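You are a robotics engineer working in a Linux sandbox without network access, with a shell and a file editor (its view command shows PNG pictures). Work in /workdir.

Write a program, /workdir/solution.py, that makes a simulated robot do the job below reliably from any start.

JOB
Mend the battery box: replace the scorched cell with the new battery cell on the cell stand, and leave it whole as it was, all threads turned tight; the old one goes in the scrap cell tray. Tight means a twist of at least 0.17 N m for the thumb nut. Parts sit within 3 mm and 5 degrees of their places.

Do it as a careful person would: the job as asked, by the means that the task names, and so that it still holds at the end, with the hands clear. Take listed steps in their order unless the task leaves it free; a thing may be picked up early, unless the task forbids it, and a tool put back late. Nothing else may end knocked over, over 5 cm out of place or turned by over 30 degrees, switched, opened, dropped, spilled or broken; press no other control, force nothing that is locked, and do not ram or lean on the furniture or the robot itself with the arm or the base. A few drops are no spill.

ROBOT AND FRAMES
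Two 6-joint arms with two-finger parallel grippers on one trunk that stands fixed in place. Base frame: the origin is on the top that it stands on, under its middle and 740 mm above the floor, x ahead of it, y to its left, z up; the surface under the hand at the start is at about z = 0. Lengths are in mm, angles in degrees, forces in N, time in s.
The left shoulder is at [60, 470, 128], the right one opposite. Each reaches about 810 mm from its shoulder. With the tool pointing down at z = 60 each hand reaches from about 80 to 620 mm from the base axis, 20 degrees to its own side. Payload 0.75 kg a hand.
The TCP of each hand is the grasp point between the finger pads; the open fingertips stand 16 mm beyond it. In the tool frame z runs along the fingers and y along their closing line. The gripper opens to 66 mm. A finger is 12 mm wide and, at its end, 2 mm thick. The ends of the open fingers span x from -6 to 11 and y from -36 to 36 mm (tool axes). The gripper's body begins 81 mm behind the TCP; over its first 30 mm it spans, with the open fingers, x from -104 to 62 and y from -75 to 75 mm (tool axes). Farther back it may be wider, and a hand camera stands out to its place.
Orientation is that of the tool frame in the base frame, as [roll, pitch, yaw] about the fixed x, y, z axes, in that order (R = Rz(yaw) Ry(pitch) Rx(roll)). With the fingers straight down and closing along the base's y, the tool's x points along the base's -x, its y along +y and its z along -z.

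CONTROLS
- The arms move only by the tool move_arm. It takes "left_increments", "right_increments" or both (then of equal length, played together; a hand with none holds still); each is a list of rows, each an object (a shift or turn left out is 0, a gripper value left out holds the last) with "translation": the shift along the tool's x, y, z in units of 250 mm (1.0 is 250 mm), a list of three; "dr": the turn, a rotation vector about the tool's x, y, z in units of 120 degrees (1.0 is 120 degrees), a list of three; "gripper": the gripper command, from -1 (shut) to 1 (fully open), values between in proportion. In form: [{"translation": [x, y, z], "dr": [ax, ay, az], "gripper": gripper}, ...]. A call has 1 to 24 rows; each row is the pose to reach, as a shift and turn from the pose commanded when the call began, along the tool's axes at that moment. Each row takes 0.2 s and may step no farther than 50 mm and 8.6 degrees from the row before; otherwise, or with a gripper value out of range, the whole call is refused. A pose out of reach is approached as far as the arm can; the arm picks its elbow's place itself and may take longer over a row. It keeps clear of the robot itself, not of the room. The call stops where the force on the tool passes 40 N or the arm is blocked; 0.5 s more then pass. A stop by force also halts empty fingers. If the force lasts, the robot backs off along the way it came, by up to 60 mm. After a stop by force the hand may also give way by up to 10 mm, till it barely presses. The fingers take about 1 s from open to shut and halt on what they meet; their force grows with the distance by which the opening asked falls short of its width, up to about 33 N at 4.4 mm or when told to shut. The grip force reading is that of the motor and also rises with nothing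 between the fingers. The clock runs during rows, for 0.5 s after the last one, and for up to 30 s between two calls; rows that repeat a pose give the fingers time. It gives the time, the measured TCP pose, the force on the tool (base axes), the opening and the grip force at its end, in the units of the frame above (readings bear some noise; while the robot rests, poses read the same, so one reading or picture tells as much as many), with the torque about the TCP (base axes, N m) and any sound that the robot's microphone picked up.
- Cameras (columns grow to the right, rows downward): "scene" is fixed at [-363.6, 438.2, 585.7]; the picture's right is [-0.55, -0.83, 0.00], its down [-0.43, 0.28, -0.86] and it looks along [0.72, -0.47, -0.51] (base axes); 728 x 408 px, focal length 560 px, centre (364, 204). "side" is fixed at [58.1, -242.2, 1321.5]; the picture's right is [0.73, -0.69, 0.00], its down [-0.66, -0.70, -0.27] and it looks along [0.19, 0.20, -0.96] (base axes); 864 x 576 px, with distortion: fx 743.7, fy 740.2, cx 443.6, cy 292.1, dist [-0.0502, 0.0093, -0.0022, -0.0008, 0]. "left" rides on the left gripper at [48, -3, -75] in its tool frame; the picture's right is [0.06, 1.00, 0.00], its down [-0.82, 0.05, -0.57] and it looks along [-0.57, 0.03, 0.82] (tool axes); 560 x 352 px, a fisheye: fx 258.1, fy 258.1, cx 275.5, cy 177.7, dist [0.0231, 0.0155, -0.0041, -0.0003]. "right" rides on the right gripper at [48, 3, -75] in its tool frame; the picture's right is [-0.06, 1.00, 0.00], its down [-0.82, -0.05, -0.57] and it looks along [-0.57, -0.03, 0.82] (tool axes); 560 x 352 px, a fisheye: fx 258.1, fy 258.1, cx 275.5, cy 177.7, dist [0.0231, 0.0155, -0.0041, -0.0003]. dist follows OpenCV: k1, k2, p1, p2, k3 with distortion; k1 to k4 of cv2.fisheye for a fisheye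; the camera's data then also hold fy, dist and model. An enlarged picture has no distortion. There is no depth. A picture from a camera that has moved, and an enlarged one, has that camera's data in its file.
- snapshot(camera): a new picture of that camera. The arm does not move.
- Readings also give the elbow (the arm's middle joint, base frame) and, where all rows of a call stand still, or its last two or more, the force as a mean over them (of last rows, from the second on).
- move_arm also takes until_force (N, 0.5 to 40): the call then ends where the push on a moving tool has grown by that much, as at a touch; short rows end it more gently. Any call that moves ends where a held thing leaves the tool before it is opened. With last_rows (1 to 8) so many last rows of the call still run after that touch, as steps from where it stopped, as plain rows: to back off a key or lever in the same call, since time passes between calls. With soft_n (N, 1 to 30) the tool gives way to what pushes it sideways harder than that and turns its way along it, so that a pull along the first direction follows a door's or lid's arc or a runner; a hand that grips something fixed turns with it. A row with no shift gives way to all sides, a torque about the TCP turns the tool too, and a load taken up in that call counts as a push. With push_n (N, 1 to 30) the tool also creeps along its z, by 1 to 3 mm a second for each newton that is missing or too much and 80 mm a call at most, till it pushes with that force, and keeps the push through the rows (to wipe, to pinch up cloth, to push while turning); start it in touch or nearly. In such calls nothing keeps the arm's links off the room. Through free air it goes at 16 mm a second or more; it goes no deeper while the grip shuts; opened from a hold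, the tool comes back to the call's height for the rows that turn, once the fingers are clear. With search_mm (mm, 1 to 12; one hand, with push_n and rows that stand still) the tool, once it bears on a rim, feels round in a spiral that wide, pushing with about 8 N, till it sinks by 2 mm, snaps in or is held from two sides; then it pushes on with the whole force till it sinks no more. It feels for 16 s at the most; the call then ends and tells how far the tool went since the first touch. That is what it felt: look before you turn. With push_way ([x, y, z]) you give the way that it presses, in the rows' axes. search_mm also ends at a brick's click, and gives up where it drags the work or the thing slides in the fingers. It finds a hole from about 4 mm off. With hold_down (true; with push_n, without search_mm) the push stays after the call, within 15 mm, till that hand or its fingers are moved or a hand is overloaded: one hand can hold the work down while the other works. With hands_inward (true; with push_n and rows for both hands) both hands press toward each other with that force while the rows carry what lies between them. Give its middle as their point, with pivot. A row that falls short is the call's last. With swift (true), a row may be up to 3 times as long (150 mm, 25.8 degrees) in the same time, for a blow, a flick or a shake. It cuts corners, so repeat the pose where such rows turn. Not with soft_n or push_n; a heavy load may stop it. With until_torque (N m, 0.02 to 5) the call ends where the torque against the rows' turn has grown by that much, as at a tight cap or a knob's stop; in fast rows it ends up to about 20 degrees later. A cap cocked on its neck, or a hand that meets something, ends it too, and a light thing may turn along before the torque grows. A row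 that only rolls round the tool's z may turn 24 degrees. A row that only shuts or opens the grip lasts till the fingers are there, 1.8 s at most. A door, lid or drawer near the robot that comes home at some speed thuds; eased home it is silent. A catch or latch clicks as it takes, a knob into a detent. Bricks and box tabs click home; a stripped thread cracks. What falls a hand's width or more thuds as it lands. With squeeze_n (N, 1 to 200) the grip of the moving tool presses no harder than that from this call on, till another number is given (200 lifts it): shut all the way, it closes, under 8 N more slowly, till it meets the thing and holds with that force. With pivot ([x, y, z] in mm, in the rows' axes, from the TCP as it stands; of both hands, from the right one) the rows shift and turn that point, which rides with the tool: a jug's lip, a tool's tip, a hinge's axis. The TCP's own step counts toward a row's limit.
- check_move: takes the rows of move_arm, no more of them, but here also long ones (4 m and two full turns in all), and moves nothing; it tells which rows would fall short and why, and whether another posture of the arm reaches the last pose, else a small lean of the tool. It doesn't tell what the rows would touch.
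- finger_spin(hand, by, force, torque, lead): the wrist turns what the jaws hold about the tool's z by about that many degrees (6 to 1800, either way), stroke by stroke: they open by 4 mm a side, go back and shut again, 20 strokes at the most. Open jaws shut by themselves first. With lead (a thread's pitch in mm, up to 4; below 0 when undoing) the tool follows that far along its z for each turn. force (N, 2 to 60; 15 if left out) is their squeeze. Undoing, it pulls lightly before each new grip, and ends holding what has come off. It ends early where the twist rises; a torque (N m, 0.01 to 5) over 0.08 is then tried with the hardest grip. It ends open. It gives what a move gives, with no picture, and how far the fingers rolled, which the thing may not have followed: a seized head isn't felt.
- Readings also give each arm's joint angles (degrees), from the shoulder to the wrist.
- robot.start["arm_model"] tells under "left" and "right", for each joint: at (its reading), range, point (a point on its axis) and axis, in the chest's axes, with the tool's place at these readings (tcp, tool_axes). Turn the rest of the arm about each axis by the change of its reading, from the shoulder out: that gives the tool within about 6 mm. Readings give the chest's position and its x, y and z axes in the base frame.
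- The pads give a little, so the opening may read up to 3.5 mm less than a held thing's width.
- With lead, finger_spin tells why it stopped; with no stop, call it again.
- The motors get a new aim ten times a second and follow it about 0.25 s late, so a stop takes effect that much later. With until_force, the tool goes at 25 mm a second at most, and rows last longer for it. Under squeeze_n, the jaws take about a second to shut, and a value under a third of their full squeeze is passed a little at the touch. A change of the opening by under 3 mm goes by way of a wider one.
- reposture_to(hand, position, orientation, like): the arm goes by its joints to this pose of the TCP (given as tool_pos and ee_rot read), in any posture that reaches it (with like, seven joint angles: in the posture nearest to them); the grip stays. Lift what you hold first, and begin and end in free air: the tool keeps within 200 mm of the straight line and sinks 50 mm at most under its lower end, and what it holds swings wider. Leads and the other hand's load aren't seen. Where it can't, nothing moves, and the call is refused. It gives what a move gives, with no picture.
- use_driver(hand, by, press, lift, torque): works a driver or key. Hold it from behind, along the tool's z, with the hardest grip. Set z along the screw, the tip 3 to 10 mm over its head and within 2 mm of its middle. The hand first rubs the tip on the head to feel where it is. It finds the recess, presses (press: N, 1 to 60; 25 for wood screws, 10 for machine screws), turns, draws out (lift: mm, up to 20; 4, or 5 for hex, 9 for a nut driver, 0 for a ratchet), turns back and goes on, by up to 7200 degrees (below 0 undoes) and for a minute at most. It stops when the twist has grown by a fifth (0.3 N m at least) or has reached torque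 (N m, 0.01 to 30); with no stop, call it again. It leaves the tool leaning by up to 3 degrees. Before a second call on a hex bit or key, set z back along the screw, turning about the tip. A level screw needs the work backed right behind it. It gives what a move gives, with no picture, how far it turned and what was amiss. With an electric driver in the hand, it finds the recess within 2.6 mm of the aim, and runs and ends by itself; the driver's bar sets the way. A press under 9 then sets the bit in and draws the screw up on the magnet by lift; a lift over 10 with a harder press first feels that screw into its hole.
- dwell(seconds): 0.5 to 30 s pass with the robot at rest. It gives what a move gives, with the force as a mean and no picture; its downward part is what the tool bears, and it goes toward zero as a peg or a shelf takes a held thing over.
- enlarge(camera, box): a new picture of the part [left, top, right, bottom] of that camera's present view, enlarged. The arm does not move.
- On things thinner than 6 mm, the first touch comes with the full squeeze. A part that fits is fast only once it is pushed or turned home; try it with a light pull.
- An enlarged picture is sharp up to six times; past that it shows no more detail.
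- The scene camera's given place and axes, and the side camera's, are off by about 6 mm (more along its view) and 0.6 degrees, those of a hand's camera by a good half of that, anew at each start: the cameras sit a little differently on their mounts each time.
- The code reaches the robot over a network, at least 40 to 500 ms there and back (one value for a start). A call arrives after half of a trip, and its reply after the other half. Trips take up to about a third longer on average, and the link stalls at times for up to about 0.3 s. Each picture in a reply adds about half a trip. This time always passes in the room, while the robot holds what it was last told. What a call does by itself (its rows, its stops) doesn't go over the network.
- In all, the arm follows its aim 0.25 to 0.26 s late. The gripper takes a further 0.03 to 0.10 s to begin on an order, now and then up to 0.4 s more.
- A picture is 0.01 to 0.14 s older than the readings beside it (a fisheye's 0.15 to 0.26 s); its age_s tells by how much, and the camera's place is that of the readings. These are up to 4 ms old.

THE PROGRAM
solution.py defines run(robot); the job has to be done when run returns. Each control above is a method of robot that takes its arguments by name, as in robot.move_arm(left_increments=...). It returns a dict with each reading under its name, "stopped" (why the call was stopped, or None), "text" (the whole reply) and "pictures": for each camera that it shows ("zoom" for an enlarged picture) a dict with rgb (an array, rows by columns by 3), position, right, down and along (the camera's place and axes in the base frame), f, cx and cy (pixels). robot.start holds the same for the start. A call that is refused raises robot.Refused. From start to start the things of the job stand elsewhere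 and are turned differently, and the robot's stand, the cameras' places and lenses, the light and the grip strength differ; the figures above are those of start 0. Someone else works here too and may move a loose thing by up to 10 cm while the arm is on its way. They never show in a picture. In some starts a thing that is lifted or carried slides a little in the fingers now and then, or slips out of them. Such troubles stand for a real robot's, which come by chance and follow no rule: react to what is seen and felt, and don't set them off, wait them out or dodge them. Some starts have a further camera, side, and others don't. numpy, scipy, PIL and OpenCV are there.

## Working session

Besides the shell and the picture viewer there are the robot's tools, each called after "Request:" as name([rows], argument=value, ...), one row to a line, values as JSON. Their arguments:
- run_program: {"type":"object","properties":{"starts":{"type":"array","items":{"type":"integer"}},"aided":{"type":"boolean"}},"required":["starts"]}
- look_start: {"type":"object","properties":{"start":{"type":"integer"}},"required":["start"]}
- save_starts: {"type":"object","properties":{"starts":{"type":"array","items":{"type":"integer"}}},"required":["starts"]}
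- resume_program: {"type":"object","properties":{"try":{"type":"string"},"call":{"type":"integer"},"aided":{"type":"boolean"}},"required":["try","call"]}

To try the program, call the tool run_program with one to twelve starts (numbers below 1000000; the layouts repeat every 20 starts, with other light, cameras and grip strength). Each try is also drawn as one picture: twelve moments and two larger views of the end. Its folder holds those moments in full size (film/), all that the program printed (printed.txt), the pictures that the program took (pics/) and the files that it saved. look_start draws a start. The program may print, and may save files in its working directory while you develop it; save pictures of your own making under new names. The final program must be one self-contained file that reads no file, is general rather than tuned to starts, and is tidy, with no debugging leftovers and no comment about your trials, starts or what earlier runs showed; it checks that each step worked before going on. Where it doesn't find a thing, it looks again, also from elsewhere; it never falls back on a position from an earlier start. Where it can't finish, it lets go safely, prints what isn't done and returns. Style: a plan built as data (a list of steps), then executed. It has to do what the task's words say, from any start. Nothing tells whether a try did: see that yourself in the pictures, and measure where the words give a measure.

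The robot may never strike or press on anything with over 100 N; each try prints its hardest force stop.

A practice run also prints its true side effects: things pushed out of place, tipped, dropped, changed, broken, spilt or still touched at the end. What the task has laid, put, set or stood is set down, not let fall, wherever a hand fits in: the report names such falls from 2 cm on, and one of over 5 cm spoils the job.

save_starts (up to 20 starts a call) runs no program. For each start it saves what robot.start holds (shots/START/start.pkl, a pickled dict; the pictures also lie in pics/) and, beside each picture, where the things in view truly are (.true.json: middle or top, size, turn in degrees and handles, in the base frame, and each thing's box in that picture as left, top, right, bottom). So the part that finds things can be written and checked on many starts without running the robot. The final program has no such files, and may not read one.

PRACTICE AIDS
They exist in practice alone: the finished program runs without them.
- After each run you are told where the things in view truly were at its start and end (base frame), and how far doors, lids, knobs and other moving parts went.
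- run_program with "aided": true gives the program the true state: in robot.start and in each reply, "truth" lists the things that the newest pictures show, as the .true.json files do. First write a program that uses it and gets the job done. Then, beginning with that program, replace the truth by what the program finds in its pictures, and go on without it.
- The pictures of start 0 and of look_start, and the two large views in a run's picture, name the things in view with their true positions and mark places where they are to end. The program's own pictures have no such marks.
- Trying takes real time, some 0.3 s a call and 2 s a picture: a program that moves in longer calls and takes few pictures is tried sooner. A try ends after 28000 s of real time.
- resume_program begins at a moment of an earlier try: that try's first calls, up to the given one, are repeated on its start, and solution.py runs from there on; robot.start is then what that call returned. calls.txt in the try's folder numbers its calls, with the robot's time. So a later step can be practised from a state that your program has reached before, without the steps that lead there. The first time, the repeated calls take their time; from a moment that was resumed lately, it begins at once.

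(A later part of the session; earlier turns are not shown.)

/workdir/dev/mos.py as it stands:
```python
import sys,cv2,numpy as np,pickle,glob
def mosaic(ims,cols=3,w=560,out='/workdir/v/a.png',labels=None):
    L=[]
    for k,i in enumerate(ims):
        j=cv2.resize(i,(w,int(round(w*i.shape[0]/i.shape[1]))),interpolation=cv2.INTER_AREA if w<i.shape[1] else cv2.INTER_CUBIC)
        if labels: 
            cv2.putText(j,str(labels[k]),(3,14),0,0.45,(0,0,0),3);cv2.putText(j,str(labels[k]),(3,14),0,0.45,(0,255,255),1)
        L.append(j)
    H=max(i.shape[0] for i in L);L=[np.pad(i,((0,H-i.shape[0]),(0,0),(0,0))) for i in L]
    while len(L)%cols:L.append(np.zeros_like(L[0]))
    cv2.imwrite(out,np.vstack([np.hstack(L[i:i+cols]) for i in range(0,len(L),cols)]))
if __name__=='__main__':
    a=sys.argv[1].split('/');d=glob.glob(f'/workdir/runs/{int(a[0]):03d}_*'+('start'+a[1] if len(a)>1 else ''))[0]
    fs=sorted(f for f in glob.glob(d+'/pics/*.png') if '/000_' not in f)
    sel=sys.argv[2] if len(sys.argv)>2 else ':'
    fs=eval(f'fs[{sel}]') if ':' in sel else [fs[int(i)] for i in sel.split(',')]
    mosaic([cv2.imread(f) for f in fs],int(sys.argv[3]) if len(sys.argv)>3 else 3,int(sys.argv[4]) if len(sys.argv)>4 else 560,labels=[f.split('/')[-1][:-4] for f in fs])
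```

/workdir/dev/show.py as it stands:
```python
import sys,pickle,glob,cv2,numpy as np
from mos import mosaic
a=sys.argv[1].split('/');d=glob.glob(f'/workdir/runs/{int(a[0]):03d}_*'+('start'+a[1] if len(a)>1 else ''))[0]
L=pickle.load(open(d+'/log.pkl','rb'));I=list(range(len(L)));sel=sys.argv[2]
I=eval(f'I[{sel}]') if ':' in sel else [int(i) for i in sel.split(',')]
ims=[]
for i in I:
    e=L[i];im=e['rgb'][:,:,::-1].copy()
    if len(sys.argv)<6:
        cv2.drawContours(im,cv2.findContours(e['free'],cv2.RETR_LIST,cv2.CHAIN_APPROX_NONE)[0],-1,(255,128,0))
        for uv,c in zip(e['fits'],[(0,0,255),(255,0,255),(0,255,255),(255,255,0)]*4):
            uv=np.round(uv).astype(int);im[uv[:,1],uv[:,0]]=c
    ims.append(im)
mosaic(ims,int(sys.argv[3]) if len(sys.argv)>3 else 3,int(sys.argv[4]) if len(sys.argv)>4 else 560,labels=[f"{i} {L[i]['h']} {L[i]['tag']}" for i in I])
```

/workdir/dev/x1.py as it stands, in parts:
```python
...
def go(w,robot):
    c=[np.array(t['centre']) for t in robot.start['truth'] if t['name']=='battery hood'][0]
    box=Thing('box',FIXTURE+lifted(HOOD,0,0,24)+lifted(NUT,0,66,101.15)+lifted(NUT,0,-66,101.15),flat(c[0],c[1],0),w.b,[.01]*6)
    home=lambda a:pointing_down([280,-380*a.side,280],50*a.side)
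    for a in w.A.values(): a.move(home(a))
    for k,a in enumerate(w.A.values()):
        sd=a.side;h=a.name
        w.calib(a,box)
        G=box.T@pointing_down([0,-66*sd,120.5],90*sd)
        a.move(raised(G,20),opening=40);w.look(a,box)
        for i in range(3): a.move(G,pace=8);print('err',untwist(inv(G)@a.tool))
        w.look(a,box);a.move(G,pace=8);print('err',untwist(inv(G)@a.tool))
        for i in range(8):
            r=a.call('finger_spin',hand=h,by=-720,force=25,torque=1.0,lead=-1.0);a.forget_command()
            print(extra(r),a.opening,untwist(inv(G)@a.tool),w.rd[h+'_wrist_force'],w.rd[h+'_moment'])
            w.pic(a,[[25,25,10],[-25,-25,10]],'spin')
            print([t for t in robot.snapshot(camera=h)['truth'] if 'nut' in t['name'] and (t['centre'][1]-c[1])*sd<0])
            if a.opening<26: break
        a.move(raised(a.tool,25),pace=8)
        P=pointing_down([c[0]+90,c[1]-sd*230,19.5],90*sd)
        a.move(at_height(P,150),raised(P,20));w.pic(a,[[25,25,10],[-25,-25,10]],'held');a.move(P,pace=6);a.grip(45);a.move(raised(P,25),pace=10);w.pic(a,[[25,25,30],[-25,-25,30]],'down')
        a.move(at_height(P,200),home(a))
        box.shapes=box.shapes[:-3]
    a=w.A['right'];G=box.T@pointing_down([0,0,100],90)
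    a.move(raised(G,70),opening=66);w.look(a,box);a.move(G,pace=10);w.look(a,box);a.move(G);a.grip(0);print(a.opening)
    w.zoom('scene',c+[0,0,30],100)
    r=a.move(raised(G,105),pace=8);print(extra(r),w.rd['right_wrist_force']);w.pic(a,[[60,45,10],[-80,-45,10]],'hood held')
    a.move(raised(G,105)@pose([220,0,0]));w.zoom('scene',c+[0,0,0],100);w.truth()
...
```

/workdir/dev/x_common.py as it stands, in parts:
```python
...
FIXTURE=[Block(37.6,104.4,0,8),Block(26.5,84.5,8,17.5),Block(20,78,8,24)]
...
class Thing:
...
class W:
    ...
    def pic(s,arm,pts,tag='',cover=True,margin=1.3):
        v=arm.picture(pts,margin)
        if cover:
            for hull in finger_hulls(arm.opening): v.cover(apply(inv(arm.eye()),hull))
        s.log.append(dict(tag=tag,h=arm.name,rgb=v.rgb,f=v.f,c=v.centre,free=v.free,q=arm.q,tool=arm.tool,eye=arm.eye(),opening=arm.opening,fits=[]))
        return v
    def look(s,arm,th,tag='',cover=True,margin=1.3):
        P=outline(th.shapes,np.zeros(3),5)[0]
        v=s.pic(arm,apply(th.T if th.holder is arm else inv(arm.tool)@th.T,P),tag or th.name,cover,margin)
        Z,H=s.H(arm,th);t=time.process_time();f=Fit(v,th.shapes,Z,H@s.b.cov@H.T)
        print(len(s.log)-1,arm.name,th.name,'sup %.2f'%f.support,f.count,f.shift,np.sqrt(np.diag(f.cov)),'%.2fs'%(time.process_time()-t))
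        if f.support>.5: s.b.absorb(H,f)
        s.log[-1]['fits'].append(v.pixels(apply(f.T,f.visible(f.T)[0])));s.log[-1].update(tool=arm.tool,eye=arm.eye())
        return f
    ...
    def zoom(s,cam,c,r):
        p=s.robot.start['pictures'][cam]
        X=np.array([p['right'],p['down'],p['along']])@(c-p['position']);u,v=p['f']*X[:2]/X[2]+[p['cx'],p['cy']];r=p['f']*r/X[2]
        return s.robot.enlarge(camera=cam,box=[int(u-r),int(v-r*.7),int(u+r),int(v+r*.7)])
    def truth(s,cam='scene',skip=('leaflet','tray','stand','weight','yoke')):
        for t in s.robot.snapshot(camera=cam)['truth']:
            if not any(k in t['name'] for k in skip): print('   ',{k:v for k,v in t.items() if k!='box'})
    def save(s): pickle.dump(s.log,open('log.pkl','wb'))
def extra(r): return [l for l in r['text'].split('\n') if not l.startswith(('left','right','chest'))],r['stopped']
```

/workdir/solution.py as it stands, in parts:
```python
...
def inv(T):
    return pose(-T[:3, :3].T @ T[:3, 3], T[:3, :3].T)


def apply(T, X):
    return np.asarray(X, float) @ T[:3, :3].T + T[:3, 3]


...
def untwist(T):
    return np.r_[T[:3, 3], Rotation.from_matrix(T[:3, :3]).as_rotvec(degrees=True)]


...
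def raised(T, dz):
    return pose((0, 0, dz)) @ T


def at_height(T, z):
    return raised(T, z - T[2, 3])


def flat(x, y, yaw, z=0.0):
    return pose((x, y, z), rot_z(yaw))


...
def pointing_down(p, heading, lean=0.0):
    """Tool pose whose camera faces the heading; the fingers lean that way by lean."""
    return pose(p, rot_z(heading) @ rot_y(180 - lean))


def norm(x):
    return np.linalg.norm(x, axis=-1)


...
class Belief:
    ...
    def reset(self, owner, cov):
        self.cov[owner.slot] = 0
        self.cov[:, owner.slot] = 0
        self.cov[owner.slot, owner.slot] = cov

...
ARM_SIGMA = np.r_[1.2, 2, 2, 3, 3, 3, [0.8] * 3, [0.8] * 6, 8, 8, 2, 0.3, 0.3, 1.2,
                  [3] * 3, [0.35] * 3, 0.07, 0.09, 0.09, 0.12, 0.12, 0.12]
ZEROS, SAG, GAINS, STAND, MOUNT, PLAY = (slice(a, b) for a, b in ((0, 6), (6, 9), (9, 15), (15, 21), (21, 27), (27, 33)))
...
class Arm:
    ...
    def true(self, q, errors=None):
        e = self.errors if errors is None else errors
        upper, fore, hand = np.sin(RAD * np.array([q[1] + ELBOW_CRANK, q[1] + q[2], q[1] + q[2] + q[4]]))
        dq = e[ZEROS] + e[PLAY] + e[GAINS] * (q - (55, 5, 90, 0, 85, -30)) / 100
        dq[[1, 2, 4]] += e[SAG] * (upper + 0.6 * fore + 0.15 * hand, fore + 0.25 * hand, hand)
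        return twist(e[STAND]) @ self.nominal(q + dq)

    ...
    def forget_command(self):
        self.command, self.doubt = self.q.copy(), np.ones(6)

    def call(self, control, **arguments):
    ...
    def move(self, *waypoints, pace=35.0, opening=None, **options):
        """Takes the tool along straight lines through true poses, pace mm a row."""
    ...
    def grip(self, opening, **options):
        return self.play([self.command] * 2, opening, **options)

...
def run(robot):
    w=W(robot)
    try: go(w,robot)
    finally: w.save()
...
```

View /workdir/v/a.png

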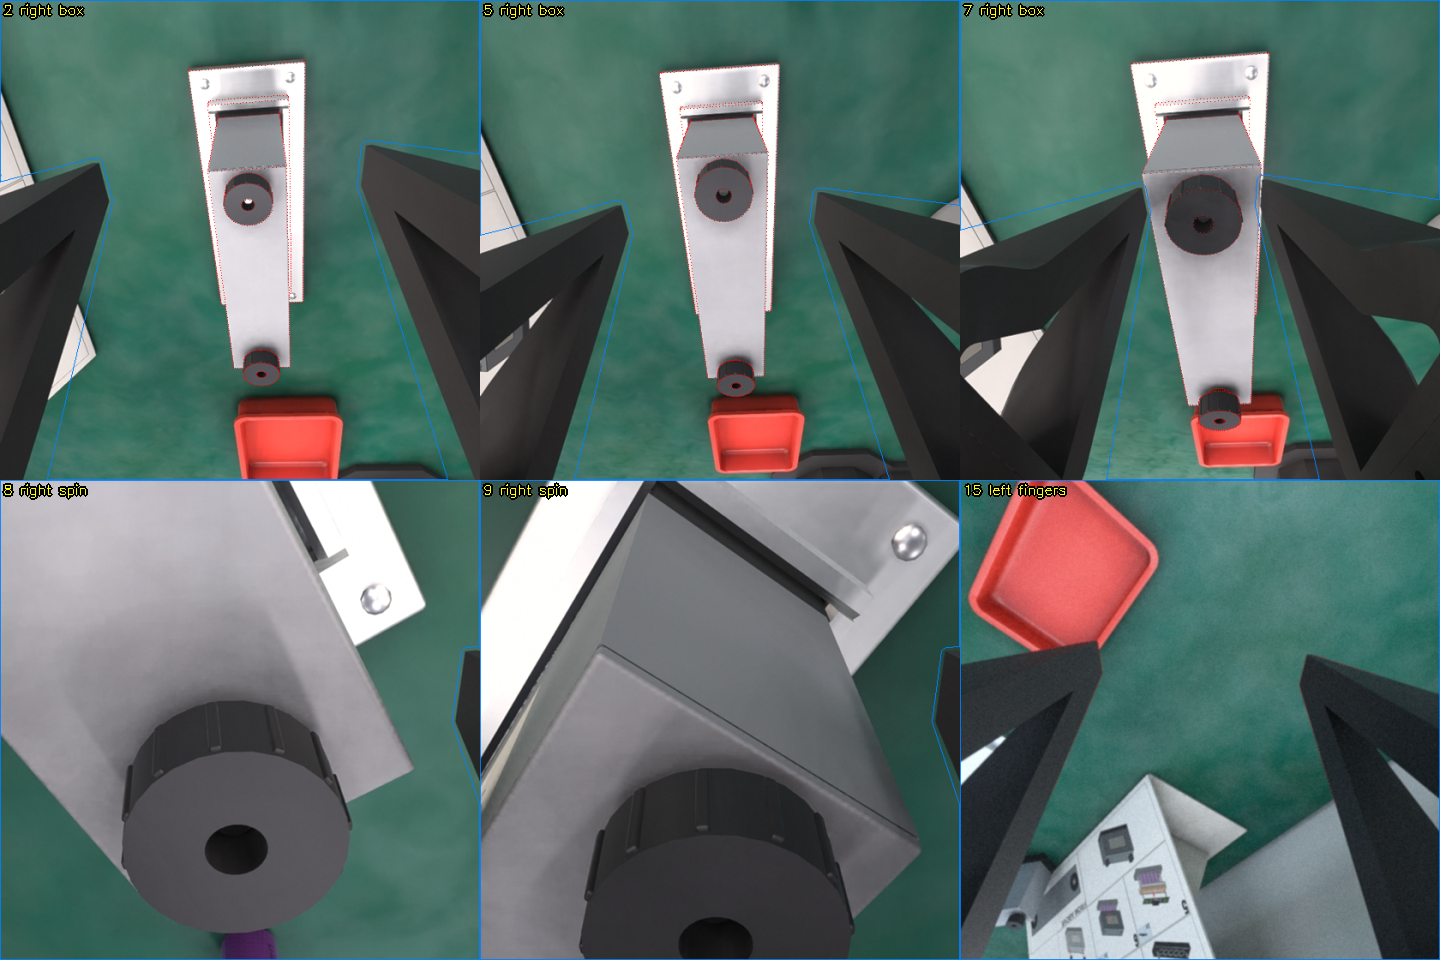

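```bash
cd /workdir; python3 - <<'E'
s=open('dev/x1.py').read()
i=s.index("        G=box.T@pointing_down([0,-66*sd");j=s.index("        a.move(raised(a.tool,25),pace=8)")
s=s[:i]+'''        G=box.T@pointing_down([0,-66*sd,121],90*sd)
        a.move(raised(G,20),opening=40);w.look(a,box)
        a.move(G,pace=8);w.look(a,box)
        for i in range(3):
            a.move(G,pace=8);e=untwist(inv(G)@a.tool);print('err',e)
            if norm(e[:2])<.6:break
        row=lambda ang,g=None:dict({'dr':[0,0,ang/120]},**({} if g is None else {'gripper':g/33-1}))
        mv=lambda rows,**kw:a.call('move_arm',**{h+'_increments':rows},**kw)
        mv([row(24*i,34) for i in range(1,6)])
        def nut(): return [(t['centre'],t['yaw'],t['tilt'],t['foot_top_z']) for t in robot.snapshot(camera=h)['truth'] if 'nut' in t['name'] and (t['centre'][1]-c[1])*sd<0][0]
        zs=[]
        for i in range(16):
            if i==0:
                mv([row(0,0)])
                for j in range(6):
                    r=mv([row(-5)]);print(a.q[5],w.rd[h+'_moment'],a.opening,w.rd[h+'_finger_force'],nut())
                mv([row(0,34),row(15),row(30)])
            r=mv([row(0,0)]+[row(-24*j) for j in range(1,11)]+[row(-240),row(-240,34)]+[row(-240+24*j) for j in range(1,11)])
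            n=nut();zs.append(n[0][2])
            print(extra(r),a.opening,(inv(G)@a.tool)[:3,3],w.rd[h+'_wrist_force'],n)
            if i%3==2:mv([{'translation':[0,0,-2/250]}])
            if len(zs)>4 and zs[-1]<=zs[-4]:break
        mv([row(-24*i,34) for i in range(1,6)]);a.forget_command();w.pic(a,[[25,25,10],[-25,-25,10]],'spin');a.grip(0)
'''+s[j:]
s=s.replace("        P=pointing_down([c[0]+90","        w.truth(h);w.zoom('scene',c+[0,-66*sd,50],50)\n        assert [t for t in robot.snapshot(camera=h)['truth'] if 'hood' in t['name']][0]['centre'][2]<65\n        P=pointing_down([c[0]+90")
open('dev/x1.py','w').write(s)
E
cat dev/src/{10,20,40,50}*.py dev/x_common.py dev/x1.py > solution.py
```

```text
(no output)
```

Request:
run_program(starts=[10], aided=true)

```text
start 10: the program ran to its end; ended at 303 s after 174 calls; force stops 0; side effects: bb hood is still touched; picture: runs/008_start10/film.png
truly, at the start (base frame, mm): battery cell middle [155.0, -224.0, 33.0], turned 30.0 degrees; battery hood middle [210.0, -40.0, 63.0], turned -90.0 degrees; thumb nut middle [210.0, 26.0, 109.0], turned -90.0 degrees; thumb nut middle [210.0, -106.0, 109.0], turned -90.0 degrees; scrap cell tray top [190.0, 290.0, 3.0], turned -90.0 degrees; battery box leaflet middle [477.0, -81.0, 133.0], turned -92.0 degrees; cell carrier middle [210.0, -40.0, 60.0], turned -90.0 degrees; cell stand middle [150.0, -280.0, 9.0], turned -90.0 degrees; scrap cell tray middle [190.0, 290.0, 15.0], turned -90.0 degrees
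truly, at the end (base frame, mm): battery cell middle [210.0, 7.0, 45.0], turned -90.0 degrees; battery cell middle [210.0, -16.0, 45.0], turned -90.0 degrees; battery cell middle [210.0, -40.0, 45.0], turned -90.0 degrees; battery cell middle [155.0, -224.0, 33.0], turned 30.0 degrees; battery cell middle [210.0, -86.0, 45.0], turned -90.0 degrees; cell spacer middle [210.0, -40.0, 74.0], turned -90.0 degrees; contact bar middle [210.0, -40.0, 84.0], turned -90.0 degrees; protection board middle [210.0, -40.0, 93.0], turned -90.0 degrees; battery hood middle [211.0, -260.0, 171.0], turned -90.0 degrees; thumb nut middle [297.0, 186.0, 8.0], turned -98.0 degrees; thumb nut middle [300.0, -269.0, 8.0], turned -94.0 degrees; scorched cell middle [210.0, -63.0, 45.0], turned -90.0 degrees; scrap cell tray top [190.0, 290.0, 3.0], turned -90.0 degrees; cell carrier middle [210.0, -39.0, 60.0], turned -90.0 degrees; cell stand middle [150.0, -280.0, 9.0], turned -90.0 degrees; scrap cell tray middle [190.0, 290.0, 15.0], turned -90.0 degrees
171.0], 'size': [156.0, 40.0, 77.0], 'yaw': -90.0, 'tilt': 1, 'foot_top_z': [130.0, 211.0]}
    {'name': 'thumb nut', 'centre': [297.0, 186.0, 8.0], 'size': [24.0, 24.0, 15.0], 'yaw': -98.0, 'tilt': 0, 'foot_top_z': [0.0, 15.0]}
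    {'name': 'thumb nut', 'centre': [300.0, -269.0, 8.0], 'size': [24.0, 24.0, 15.0], 'yaw': -94.0, 'tilt': 0, 'foot_top_z': [0.0, 15.0]}
    {'name': 'scorched cell', 'centre': [210.0, -63.0, 45.0], 'size': [18.0, 18.0, 65.0], 'yaw': -90.0, 'tilt': 0, 'foot_top_z': [12.0, 77.0]}
    {'name': 'cell carrier', 'centre': [210.0, -39.0, 60.0], 'size': [156.0, 40.0, 103.0], 'yaw': -90.0, 'tilt': 0, 'foot_top_z': [8.0, 111.0]}
    {'name': 'battery cell', 'centre': [210.0, 7.0, 45.0], 'size': [18.0, 18.0, 65.0], 'yaw': -90.0, 'tilt': 0, 'foot_top_z': [12.0, 77.0]}
    {'name': 'battery cell', 'centre': [210.0, -16.0, 45.0], 'size': [18.0, 18.0, 65.0], 'yaw': -90.0, 'tilt': 0, 'foot_top_z': [12.0, 77.0]}
    {'name': 'battery cell', 'centre': [210.0, -40.0, 45.0], 'size': [18.0, 18.0, 65.0], 'yaw': -90.0, 'tilt': 0, 'foot_top_z': [12.0, 77.0]}
    {'name': 'battery cell', 'centre': [155.0, -224.0, 33.0], 'size': [18.0, 18.0, 65.0], 'yaw': 30.0, 'tilt': 0, 'foot_top_z': [0.0, 65.0]}
    {'name': 'battery cell', 'centre': [210.0, -86.0, 45.0], 'size': [18.0, 18.0, 65.0], 'yaw': -90.0, 'tilt': 0, 'foot_top_z': [12.0, 77.0]}
    {'name': 'cell spacer', 'centre': [210.0, -40.0, 74.0], 'size': [146.0, 28.0, 12.0], 'yaw': -90.0, 'tilt': 0, 'foot_top_z': [68.0, 80.0]}
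    {'name': 'contact bar', 'centre': [210.0, -40.0, 84.0], 'size': [146.0, 24.0, 8.0], 'yaw': -90.0, 'tilt': 0, 'foot_top_z': [80.0, 88.0]}
    {'name': 'protection board', 'centre': [210.0, -40.0, 93.0], 'size': [146.0, 24.0, 10.0], 'yaw': -90.0, 'tilt': 0, 'foot_top_z': [88.0, 98.0]}
    {'name': 'battery hood', 'centre': [211.0, -260.0, 171.0], 'size': [156.0, 40.0, 77.0], 'yaw': -90.0, 'tilt': 1, 'foot_top_z': [130.0, 211.0]}
    {'name': 'thumb nut', 'centre': [297.0, 186.0, 8.0], 'size': [24.0, 24.0, 15.0], 'yaw': -98.0, 'tilt': 0, 'foot_top_z': [0.0, 15.0]}
    {'name': 'thumb nut', 'centre': [300.0, -269.0, 8.0], 'size': [24.0, 24.0, 15.0], 'yaw': -94.0, 'tilt': 0, 'foot_top_z': [0.0, 15.0]}
    {'name': 'scorched cell', 'centre': [210.0, -63.0, 45.0], 'size': [18.0, 18.0, 65.0], 'yaw': -90.0, 'tilt': 0, 'foot_top_z': [12.0, 77.0]}
    {'name': 'cell carrier', 'centre': [210.0, -39.0, 60.0], 'size': [156.0, 40.0, 103.0], 'yaw': -90.0, 'tilt': 0, 'foot_top_z': [8.0, 111.0]}
```

```bash
cd /workdir; grep -v "sup\|name" runs/008_start10/printed.txt | cut -c1-200 | head -60
```

```text
err [-1.64 -0.74  0.04  0.3  -0.36 -0.05]
err [ 1.53  1.08  2.87 -0.05  0.2  -0.03]
err [ 0.35 -0.18  0.33  0.02  0.04 -0.03]
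90.5 [-0.23, -0.02, -0.2] 22.9 33.0 ([210.0, -107.0, 109.0], -86.0, 0, [101.0, 116.0])
85.5 [-0.27, -0.04, -0.18] 22.9 33.6 ([210.0, -107.0, 109.0], -81.0, 0, [101.0, 116.0])
80.9 [-0.35, 0.05, -0.12] 22.9 33.3 ([210.0, -107.0, 109.0], -76.0, 0, [101.0, 116.0])
75.6 [-0.36, 0.0, -0.13] 22.9 32.9 ([210.0, -107.0, 109.0], -71.0, 0, [101.0, 116.0])
70.3 [-0.3, -0.03, -0.11] 22.9 33.0 ([210.0, -107.0, 109.0], -66.0, 0, [101.0, 116.0])
65.5 [-0.07, -0.04, -0.14] 22.9 32.7 ([210.0, -107.0, 109.0], -61.0, 0, [101.0, 116.0])
(['t: 49.6'], None) 33.8 [ 0.27  0.81 -0.29] [-0.7, -1.0, -0.2] ([210.0, -107.0, 109.0], 177.0, 0, [102.0, 117.0])
(['t: 55.7'], None) 33.8 [ 0.04  0.23 -0.87] [-0.7, 0.0, 0.4] ([210.0, -107.0, 110.0], 54.0, 0, [102.0, 117.0])
(['t: 61.7'], None) 33.7 [ 0.2   0.08 -1.63] [0.8, 0.9, 0.7] ([210.0, -107.0, 111.0], -68.0, 0, [103.0, 118.0])
(['t: 68.6'], None) 33.5 [ 0.49  0.65 -2.35] [-0.1, -1.1, -0.4] ([210.0, -107.0, 111.0], 168.0, 0, [104.0, 119.0])
(['t: 74.6'], None) 34.4 [ 0.23  0.12 -2.85] [-1.2, -1.7, -0.3] ([210.0, -107.0, 112.0], 45.0, 0, [104.0, 119.0])
(['t: 80.6'], None) 34.2 [-0.21 -0.36 -3.15] [0.0, 0.4, -0.9] ([210.0, -107.0, 113.0], -77.0, 0, [105.0, 120.0])
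(['t: 87.6'], None) 34.4 [ 0.08  0.96 -4.01] [-0.3, -0.1, -0.2] ([210.0, -107.0, 113.0], 160.0, 0, [106.0, 121.0])
(['t: 93.7'], None) 34.4 [-0.24 -0.4  -4.69] [-0.7, -2.6, -0.3] ([210.0, -107.0, 114.0], 38.0, 0, [106.0, 121.0])
(['t: 99.7'], None) 33.7 [ 0.09  0.44 -5.23] [-0.5, -1.8, 0.4] ([210.0, -106.0, 115.0], -85.0, 0, [107.0, 122.0])
(['t: 106.6'], None) 33.7 [-0.39 -0.4  -5.97] [-0.9, -1.1, -0.8] ([210.0, -107.0, 115.0], 152.0, 0, [107.0, 122.0])
(['t: 112.6'], None) 33.8 [-0.66 -0.43 -6.41] [0.5, 3.3, -0.1] ([210.0, -107.0, 115.0], 28.0, 0, [107.0, 122.0])
(['t: 118.6'], None) 33.8 [-0.68 -0.51 -5.58] [2.5, 5.2, 1.9] ([210.0, -107.0, 115.0], -94.0, 0, [107.0, 122.0])
err [-1.52  0.37 -1.01 -0.05 -0.29  0.01]
err [ 0.21 -0.28  1.41  0.07  0.06  0.01]
-130.8 [0.26, 0.11, -0.18] 22.9 33.1 ([210.0, 25.0, 109.0], -85.0, 0, [101.0, 116.0])
-125.8 [0.26, 0.09, -0.17] 22.9 33.2 ([210.0, 25.0, 109.0], -80.0, 0, [101.0, 116.0])
-120.8 [0.16, 0.14, -0.16] 22.9 32.7 ([210.0, 25.0, 109.0], -75.0, 0, [101.0, 116.0])
-115.9 [0.24, 0.12, -0.11] 22.9 32.9 ([210.0, 25.0, 109.0], -70.0, 0, [101.0, 116.0])
-110.5 [0.23, 0.1, -0.12] 22.9 33.2 ([210.0, 25.0, 109.0], -65.0, 0, [101.0, 116.0])
-105.7 [0.33, 0.12, -0.11] 22.9 33.3 ([210.0, 25.0, 109.0], -60.0, 0, [101.0, 116.0])
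(['t: 181.6'], None) 33.8 [-0.09  0.09  0.89] [0.7, -2.0, 0.6] ([210.0, 26.0, 109.0], 176.0, 0, [102.0, 117.0])
(['t: 187.6'], None) 33.8 [-1.18  0.55  0.32] [0.8, -3.6, 2.0] ([210.0, 25.0, 110.0], 52.0, 0, [102.0, 117.0])
(['t: 193.6'], None) 33.7 [ 0.08 -0.35  0.33] [-1.4, 2.2, 0.7] ([210.0, 25.0, 111.0], -70.0, 0, [103.0, 118.0])
(['t: 200.5'], None) 34.4 [ 1.41  0.34 -0.23] [-3.8, 8.7, -2.0] ([209.0, 26.0, 111.0], 167.0, 0, [104.0, 119.0])
(['t: 206.5'], None) 34.2 [ 0.11  0.68 -0.46] [0.3, 0.4, 0.0] ([210.0, 26.0, 112.0], 42.0, 0, [104.0, 119.0])
(['t: 212.6'], None) 34.4 [-0.39  0.22 -0.61] [1.8, -2.8, 2.0] ([210.0, 26.0, 113.0], -80.0, 0, [105.0, 120.0])
(['t: 219.4'], None) 34.6 [ 0.03  0.13 -1.8 ] [1.4, -4.6, 1.7] ([209.0, 26.0, 113.0], 159.0, 0, [106.0, 121.0])
(['t: 225.7'], None) 34.4 [ 0.87 -0.22 -2.49] [-0.9, 1.1, 0.9] ([209.0, 26.0, 114.0], 38.0, 0, [106.0, 121.0])
(['t: 231.7'], None) 33.5 [ 0.91 -0.03 -2.96] [-2.4, 8.6, -1.8] ([209.0, 26.0, 115.0], -84.0, 0, [107.0, 122.0])
(['t: 238.7'], None) 33.8 [ 1.38  0.36 -3.22] [-0.8, 3.5, -1.4] ([209.0, 26.0, 115.0], 151.0, 0, [107.0, 122.0])
(['t: 244.8'], None) 33.8 [ 0.88  0.18 -3.62] [0.1, -1.6, -0.9] ([209.0, 27.0, 115.0], 24.0, 0, [107.0, 122.0])
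(['t: 250.8'], None) 33.7 [ 0.03  0.62 -3.6 ] [-0.7, 1.7, -1.1] ([210.0, 26.0, 115.0], -98.0, 0, [107.0, 122.0])
39.1
(['t: 285.1'], None) [0.5, 3.2, -3.1]
```

```bash
cd /workdir
python3 dev/show.py 8 -6: 3 560 raw; cp v/a.png v/b.png; ls runs/008_start10/pics/*.png | tail -14
```

```text
runs/008_start10/pics/177_left.png
runs/008_start10/pics/179_zoom.png
runs/008_start10/pics/183_zoom.png
runs/008_start10/pics/187_zoom.png
runs/008_start10/pics/189_zoom.png
runs/008_start10/pics/192_zoom.png
runs/008_start10/pics/194_zoom.png
runs/008_start10/pics/196_zoom.png
runs/008_start10/pics/197_scene.png
runs/008_start10/pics/199_zoom.png
runs/008_start10/pics/201_zoom.png
runs/008_start10/pics/203_zoom.png
runs/008_start10/pics/205_zoom.png
runs/008_start10/pics/206_left.png
```

View /workdir/v/b.png

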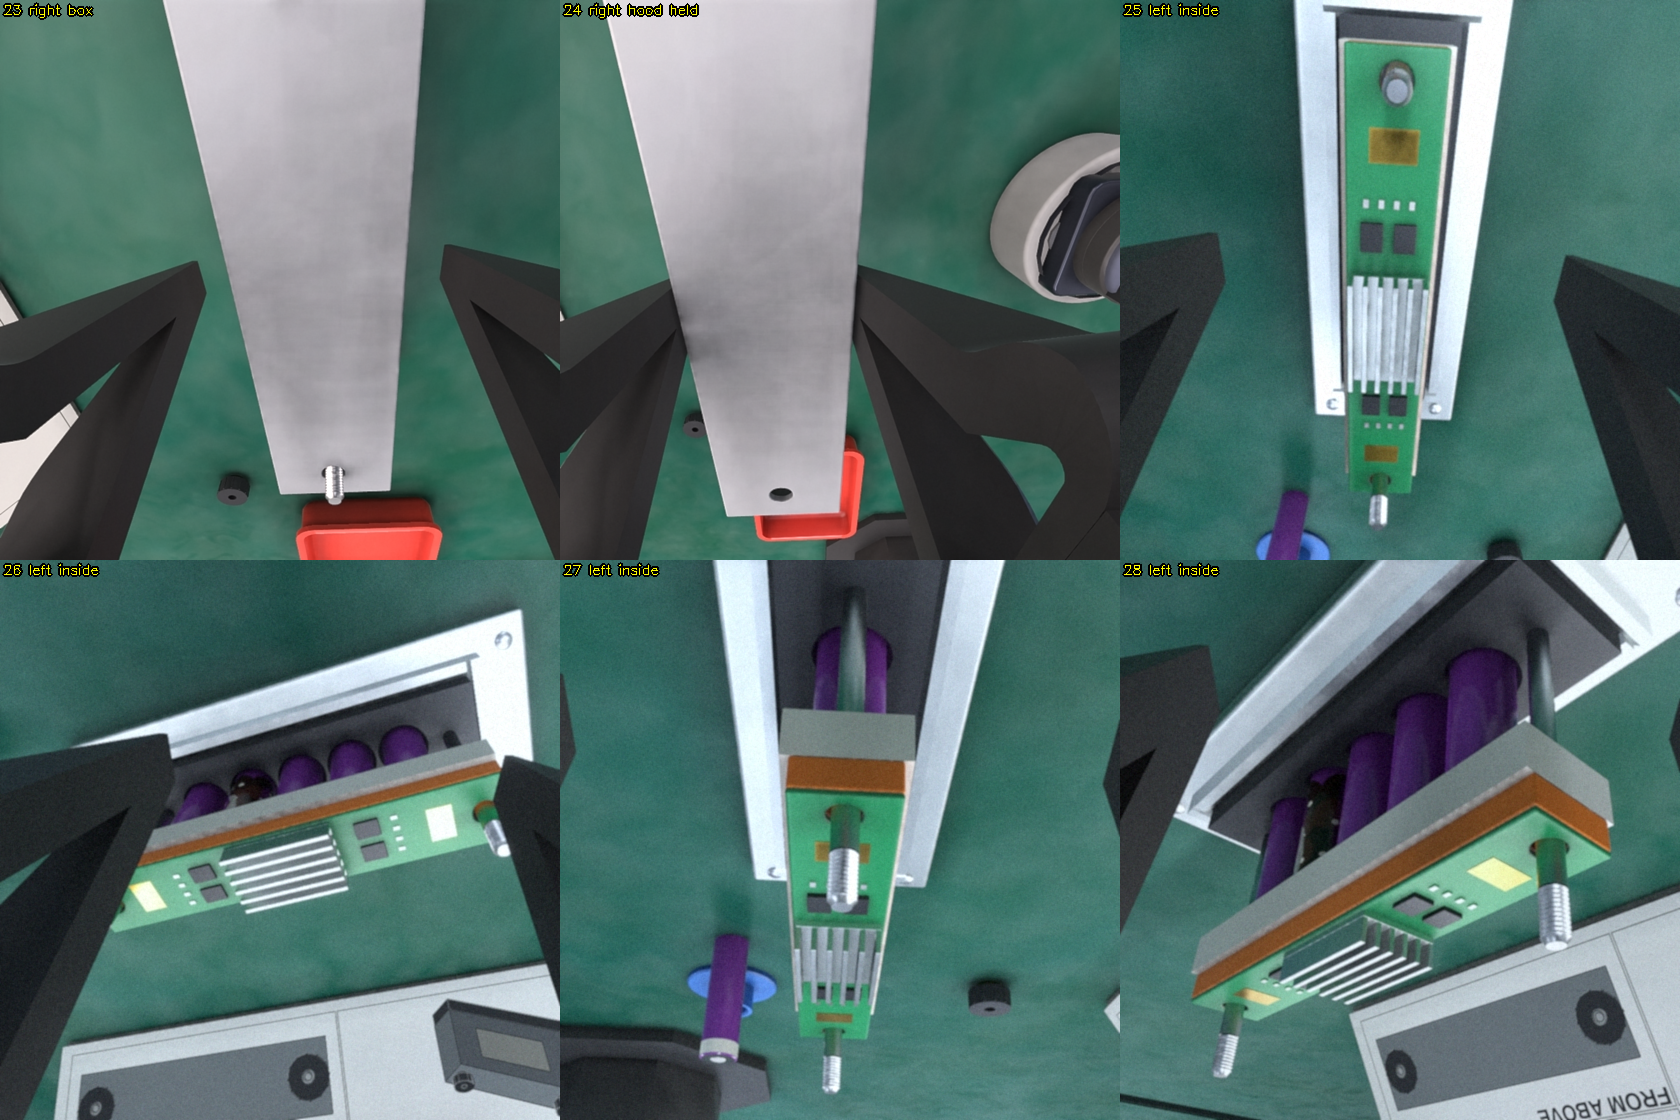

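```bash
cd /workdir; tail -3 runs/008_start10/calls.txt; cat > dev/t12.py <<'E'
import sys;sys.path.insert(0,'/workdir')
import solution as S,pickle,numpy as np
from scipy.optimize import least_squares
class R: start=pickle.load(open('shots/10/start.pkl','rb'))
w=S.W(R);L=pickle.load(open('runs/008_start10/log.pkl','rb'));out={}
for h,a in w.A.items():
    E=[e for e in L if e['h']==h and e['tag'] not in('fingers',)]
    o=least_squares(lambda x:np.r_[np.ravel([S.untwist(S.inv(e['tool'])@a.true(e['q'],x*S.ARM_SIGMA))/[.3,.3,.3,.1,.1,.1] for e in E]),x],np.zeros(33))
    out[h]=((o.x*S.ARM_SIGMA).tolist(),E[-1]['eye'].tolist())
print('CAL=',out)
E
python3 dev/t12.py > dev/cal10.py
cat > dev/x2.py <<'E'
def run(robot):
    w=W(robot)
    try: go(w,robot)
    finally: w.save()
def go(w,robot):
    c=np.array([210,-40,0.])
    for h,a in w.A.items():
        a.errors[:]=CAL[h][0];a.mount=np.array(CAL[h][1]);s=ARM_SIGMA*.02;s[PLAY]=ARM_SIGMA[PLAY];w.b.reset(a,np.diag(s**2))
    box=Thing('box',FIXTURE,flat(c[0],c[1],0),w.b,[.01]*6)
    home=lambda a:pointing_down([280,-380*a.side,280],50*a.side)
    def precise(a,G):
        for i in range(5):
            a.move(G,pace=8);e=untwist(inv(G)@a.tool);print('err',e)
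            if norm(e[:3])<.9:break
    def views(a,T,z0,z1,tag,poses):
        for d,hd,ln in poses:
            a.move(T@pointing_down(d,hd,ln),opening=66);w.pic(a,apply(inv(a.tool)@T,[[x,y,z] for x in(-20,20) for y in(-78,78) for z in(z0,z1)]),tag,margin=1.05)
    w.A['left'].move(raised(w.A['left'].tool,60),home(w.A['left']))
    a=w.A['right'];P=pointing_down([345,-330,76],90);a.move(at_height(P,205),raised(P,15));a.move(P,pace=5);a.grip(66);a.move(raised(P,90))
    for name,zg,z0,x in(('board',107.5,88,290),('bar',98,80,335),('spacer',87,68,120)):
        views(a,box.T,60,110,name,[([0,-35,140],90,0),([-35,-25,145],20,0)])
        G=box.T@pointing_down([0,3.5,zg],90);a.move(at_height(G,140),opening=44);precise(a,G);w.pic(a,[[45,30,10],[-80,-30,10]],'pre');a.grip(0);print(name,a.opening)
        a.move(raised(G,125-z0),pace=6);w.pic(a,[[45,30,10],[-80,-30,10]],'held')
        P=pointing_down([x,-90,zg-z0],90);a.move(at_height(P,zg-z0+125),raised(P,15));a.move(P,pace=5);a.grip(44);a.move(raised(P,50));w.pic(a,[[45,30,60],[-80,-30,60]],'down');a.move(at_height(P,145))
    views(a,box.T,30,110,'cells',[([0,-35,140],90,0),([-35,-25,145],20,0),([-70,0,140],0,10),([-50,-60,135],45,15),([40,-60,135],130,10)])
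    w.truth('right')
    G=box.T@pointing_down([0,-23.4+3,79],90);a.move(at_height(G,140),opening=40);precise(a,G);w.pic(a,[[45,30,10],[-80,-30,10]],'pre');a.grip(0);print(a.opening)
    a.move(raised(G,20),pace=6);w.pic(a,[[35,30,10],[-30,-30,10]],'held');a.move(raised(G,110));w.pic(a,[[35,30,10],[-30,-30,10]],'held')
    P=pointing_down([290,60,67],90);a.move(at_height(P,189),raised(P,15));a.move(P,pace=5);a.grip(44);a.move(raised(P,40));w.pic(a,[[35,30,30],[-30,-30,30]],'down');a.move(at_height(P,145))
    views(a,box.T,20,80,'gap',[([0,15,135],90,0),([-20,-23,135],0,0),([10,-23,135],0,0)])
    w.zoom('scene',c+[0,0,55],90)
E
cat dev/src/{10,20,40,50}*.py dev/x_common.py dev/cal10.py dev/x2.py > solution.py; python3 - <<'E'
s=open('/workdir/solution.py').read()
s=s.replace("    w=W(robot)\n","    robot.start.update(robot.dwell(seconds=.5));robot.start['pictures']={c:robot.snapshot(camera=c)['pictures'][c] for c in('left','right','scene')}\n    w=W(robot)\n")
open('/workdir/solution.py','w').write(s)
E
```

```text
172 302.4 s move_arm
173 302.6 s enlarge
174 302.9 s snapshot
```

Request:
resume_program(try="008_start10", call=174, aided=true)

```text
start 10: the program crashed; ended at 436 s after 85 calls; force stops 2, the hardest at 49 N; side effects: bb foot was pushed out of place; picture: runs/009_start10/film.png
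truly, at the start (base frame, mm): battery cell middle [155.0, -224.0, 33.0], turned 30.0 degrees; battery hood middle [210.0, -40.0, 63.0], turned -90.0 degrees; thumb nut middle [210.0, 26.0, 109.0], turned -90.0 degrees; thumb nut middle [210.0, -106.0, 109.0], turned -90.0 degrees; scrap cell tray top [190.0, 290.0, 3.0], turned -90.0 degrees; battery box leaflet middle [477.0, -81.0, 133.0], turned -92.0 degrees; cell carrier middle [210.0, -40.0, 60.0], turned -90.0 degrees; cell stand middle [150.0, -280.0, 9.0], turned -90.0 degrees; scrap cell tray middle [190.0, 290.0, 15.0], turned -90.0 degrees
truly, at the end (base frame, mm): battery cell middle [342.0, -40.0, 37.0], turned -91.0 degrees; battery cell middle [342.0, -63.0, 37.0], turned -91.0 degrees; battery cell middle [342.0, -86.0, 37.0], turned -91.0 degrees; battery cell middle [155.0, -224.0, 33.0], turned 30.0 degrees; battery cell middle [341.0, -132.0, 37.0], turned -91.0 degrees; cell spacer middle [341.0, -86.0, 66.0], turned -91.0 degrees; contact bar middle [342.0, -85.0, 76.0], turned -91.0 degrees; protection board middle [290.0, -96.0, 5.0], turned -90.0 degrees; battery hood middle [344.0, -332.0, 39.0], turned -90.0 degrees; thumb nut middle [297.0, 186.0, 8.0], turned -98.0 degrees; thumb nut middle [300.0, -269.0, 8.0], turned -94.0 degrees; scorched cell middle [341.0, -109.0, 37.0], turned -91.0 degrees; scrap cell tray top [190.0, 290.0, 3.0], turned -90.0 degrees; cell carrier middle [342.0, -86.0, 52.0], turned -91.0 degrees; battery box leaflet middle [477.0, -81.0, 133.0], turned -92.0 degrees; cell stand middle [150.0, -280.0, 9.0], turned -90.0 degrees
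'yaw': -91.0, 'tilt': 0, 'foot_top_z': [4.0, 69.0]}
    {'name': 'battery cell', 'centre': [155.0, -224.0, 33.0], 'size': [18.0, 18.0, 65.0], 'yaw': 30.0, 'tilt': 0, 'foot_top_z': [0.0, 65.0]}
    {'name': 'battery cell', 'centre': [341.0, -132.0, 37.0], 'size': [18.0, 18.0, 65.0], 'yaw': -91.0, 'tilt': 0, 'foot_top_z': [4.0, 69.0]}
    {'name': 'cell spacer', 'centre': [341.0, -86.0, 66.0], 'size': [146.0, 28.0, 12.0], 'yaw': -91.0, 'tilt': 0, 'foot_top_z': [60.0, 72.0]}
    {'name': 'contact bar', 'centre': [342.0, -85.0, 76.0], 'size': [146.0, 24.0, 8.0], 'yaw': -91.0, 'tilt': 0, 'foot_top_z': [72.0, 80.0]}
    {'name': 'protection board', 'centre': [290.0, -96.0, 5.0], 'size': [146.0, 24.0, 10.0], 'yaw': -90.0, 'tilt': 0, 'foot_top_z': [0.0, 10.0]}
    {'name': 'battery hood', 'centre': [344.0, -332.0, 39.0], 'size': [156.0, 40.0, 77.0], 'yaw': -90.0, 'tilt': 0, 'foot_top_z': [0.0, 77.0]}
    {'name': 'thumb nut', 'centre': [297.0, 186.0, 8.0], 'size': [24.0, 24.0, 15.0], 'yaw': -98.0, 'tilt': 0, 'foot_top_z': [0.0, 15.0]}
    {'name': 'thumb nut', 'centre': [300.0, -269.0, 8.0], 'size': [24.0, 24.0, 15.0], 'yaw': -94.0, 'tilt': 0, 'foot_top_z': [0.0, 15.0]}
    {'name': 'scorched cell', 'centre': [341.0, -109.0, 37.0], 'size': [18.0, 18.0, 65.0], 'yaw': -91.0, 'tilt': 0, 'foot_top_z': [4.0, 69.0]}
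    {'name': 'cell carrier', 'centre': [342.0, -86.0, 52.0], 'size': [156.0, 40.0, 103.0], 'yaw': -91.0, 'tilt': 0, 'foot_top_z': [0.0, 103.0]}
err [-1.95 -1.06 -0.2   0.02 -0.25  0.05]
err [ 1.55 -0.43  2.98 -0.03  0.4  -0.03]
err [ 0.86  0.11  1.15 -0.29  0.34  0.1 ]
err [0.44 0.15 1.04 0.1  0.36 0.06]
err [-0.8   1.14  1.82 -0.13 -0.09  0.2 ]
0.0
Traceback (most recent call last):
  File "solution.py", line 599, in run
    try: go(w,robot)
         ~~^^^^^^^^^
  File "solution.py", line 625, in go
    P=pointing_down([290,60,67],90);a.move(at_height(P,189),raised(P,15));a.move(P,pace=5);a.grip(44);a.move(raised(P,40));w.pic(a,[[35,30,30],[-30,-30,30]],'down');a.move(at_height(P,145))
                                    ~~~~~~^^^^^^^^^^^^^^^^^^^^^^^^^^^^^^^
  File "solution.py", line 508, in move
    raise Trouble(f"the {self.name} hand does not reach {np.round(goal[:3, 3])}")
<run_path>.Trouble: the right hand does not reach [290.  60. 189.]
```

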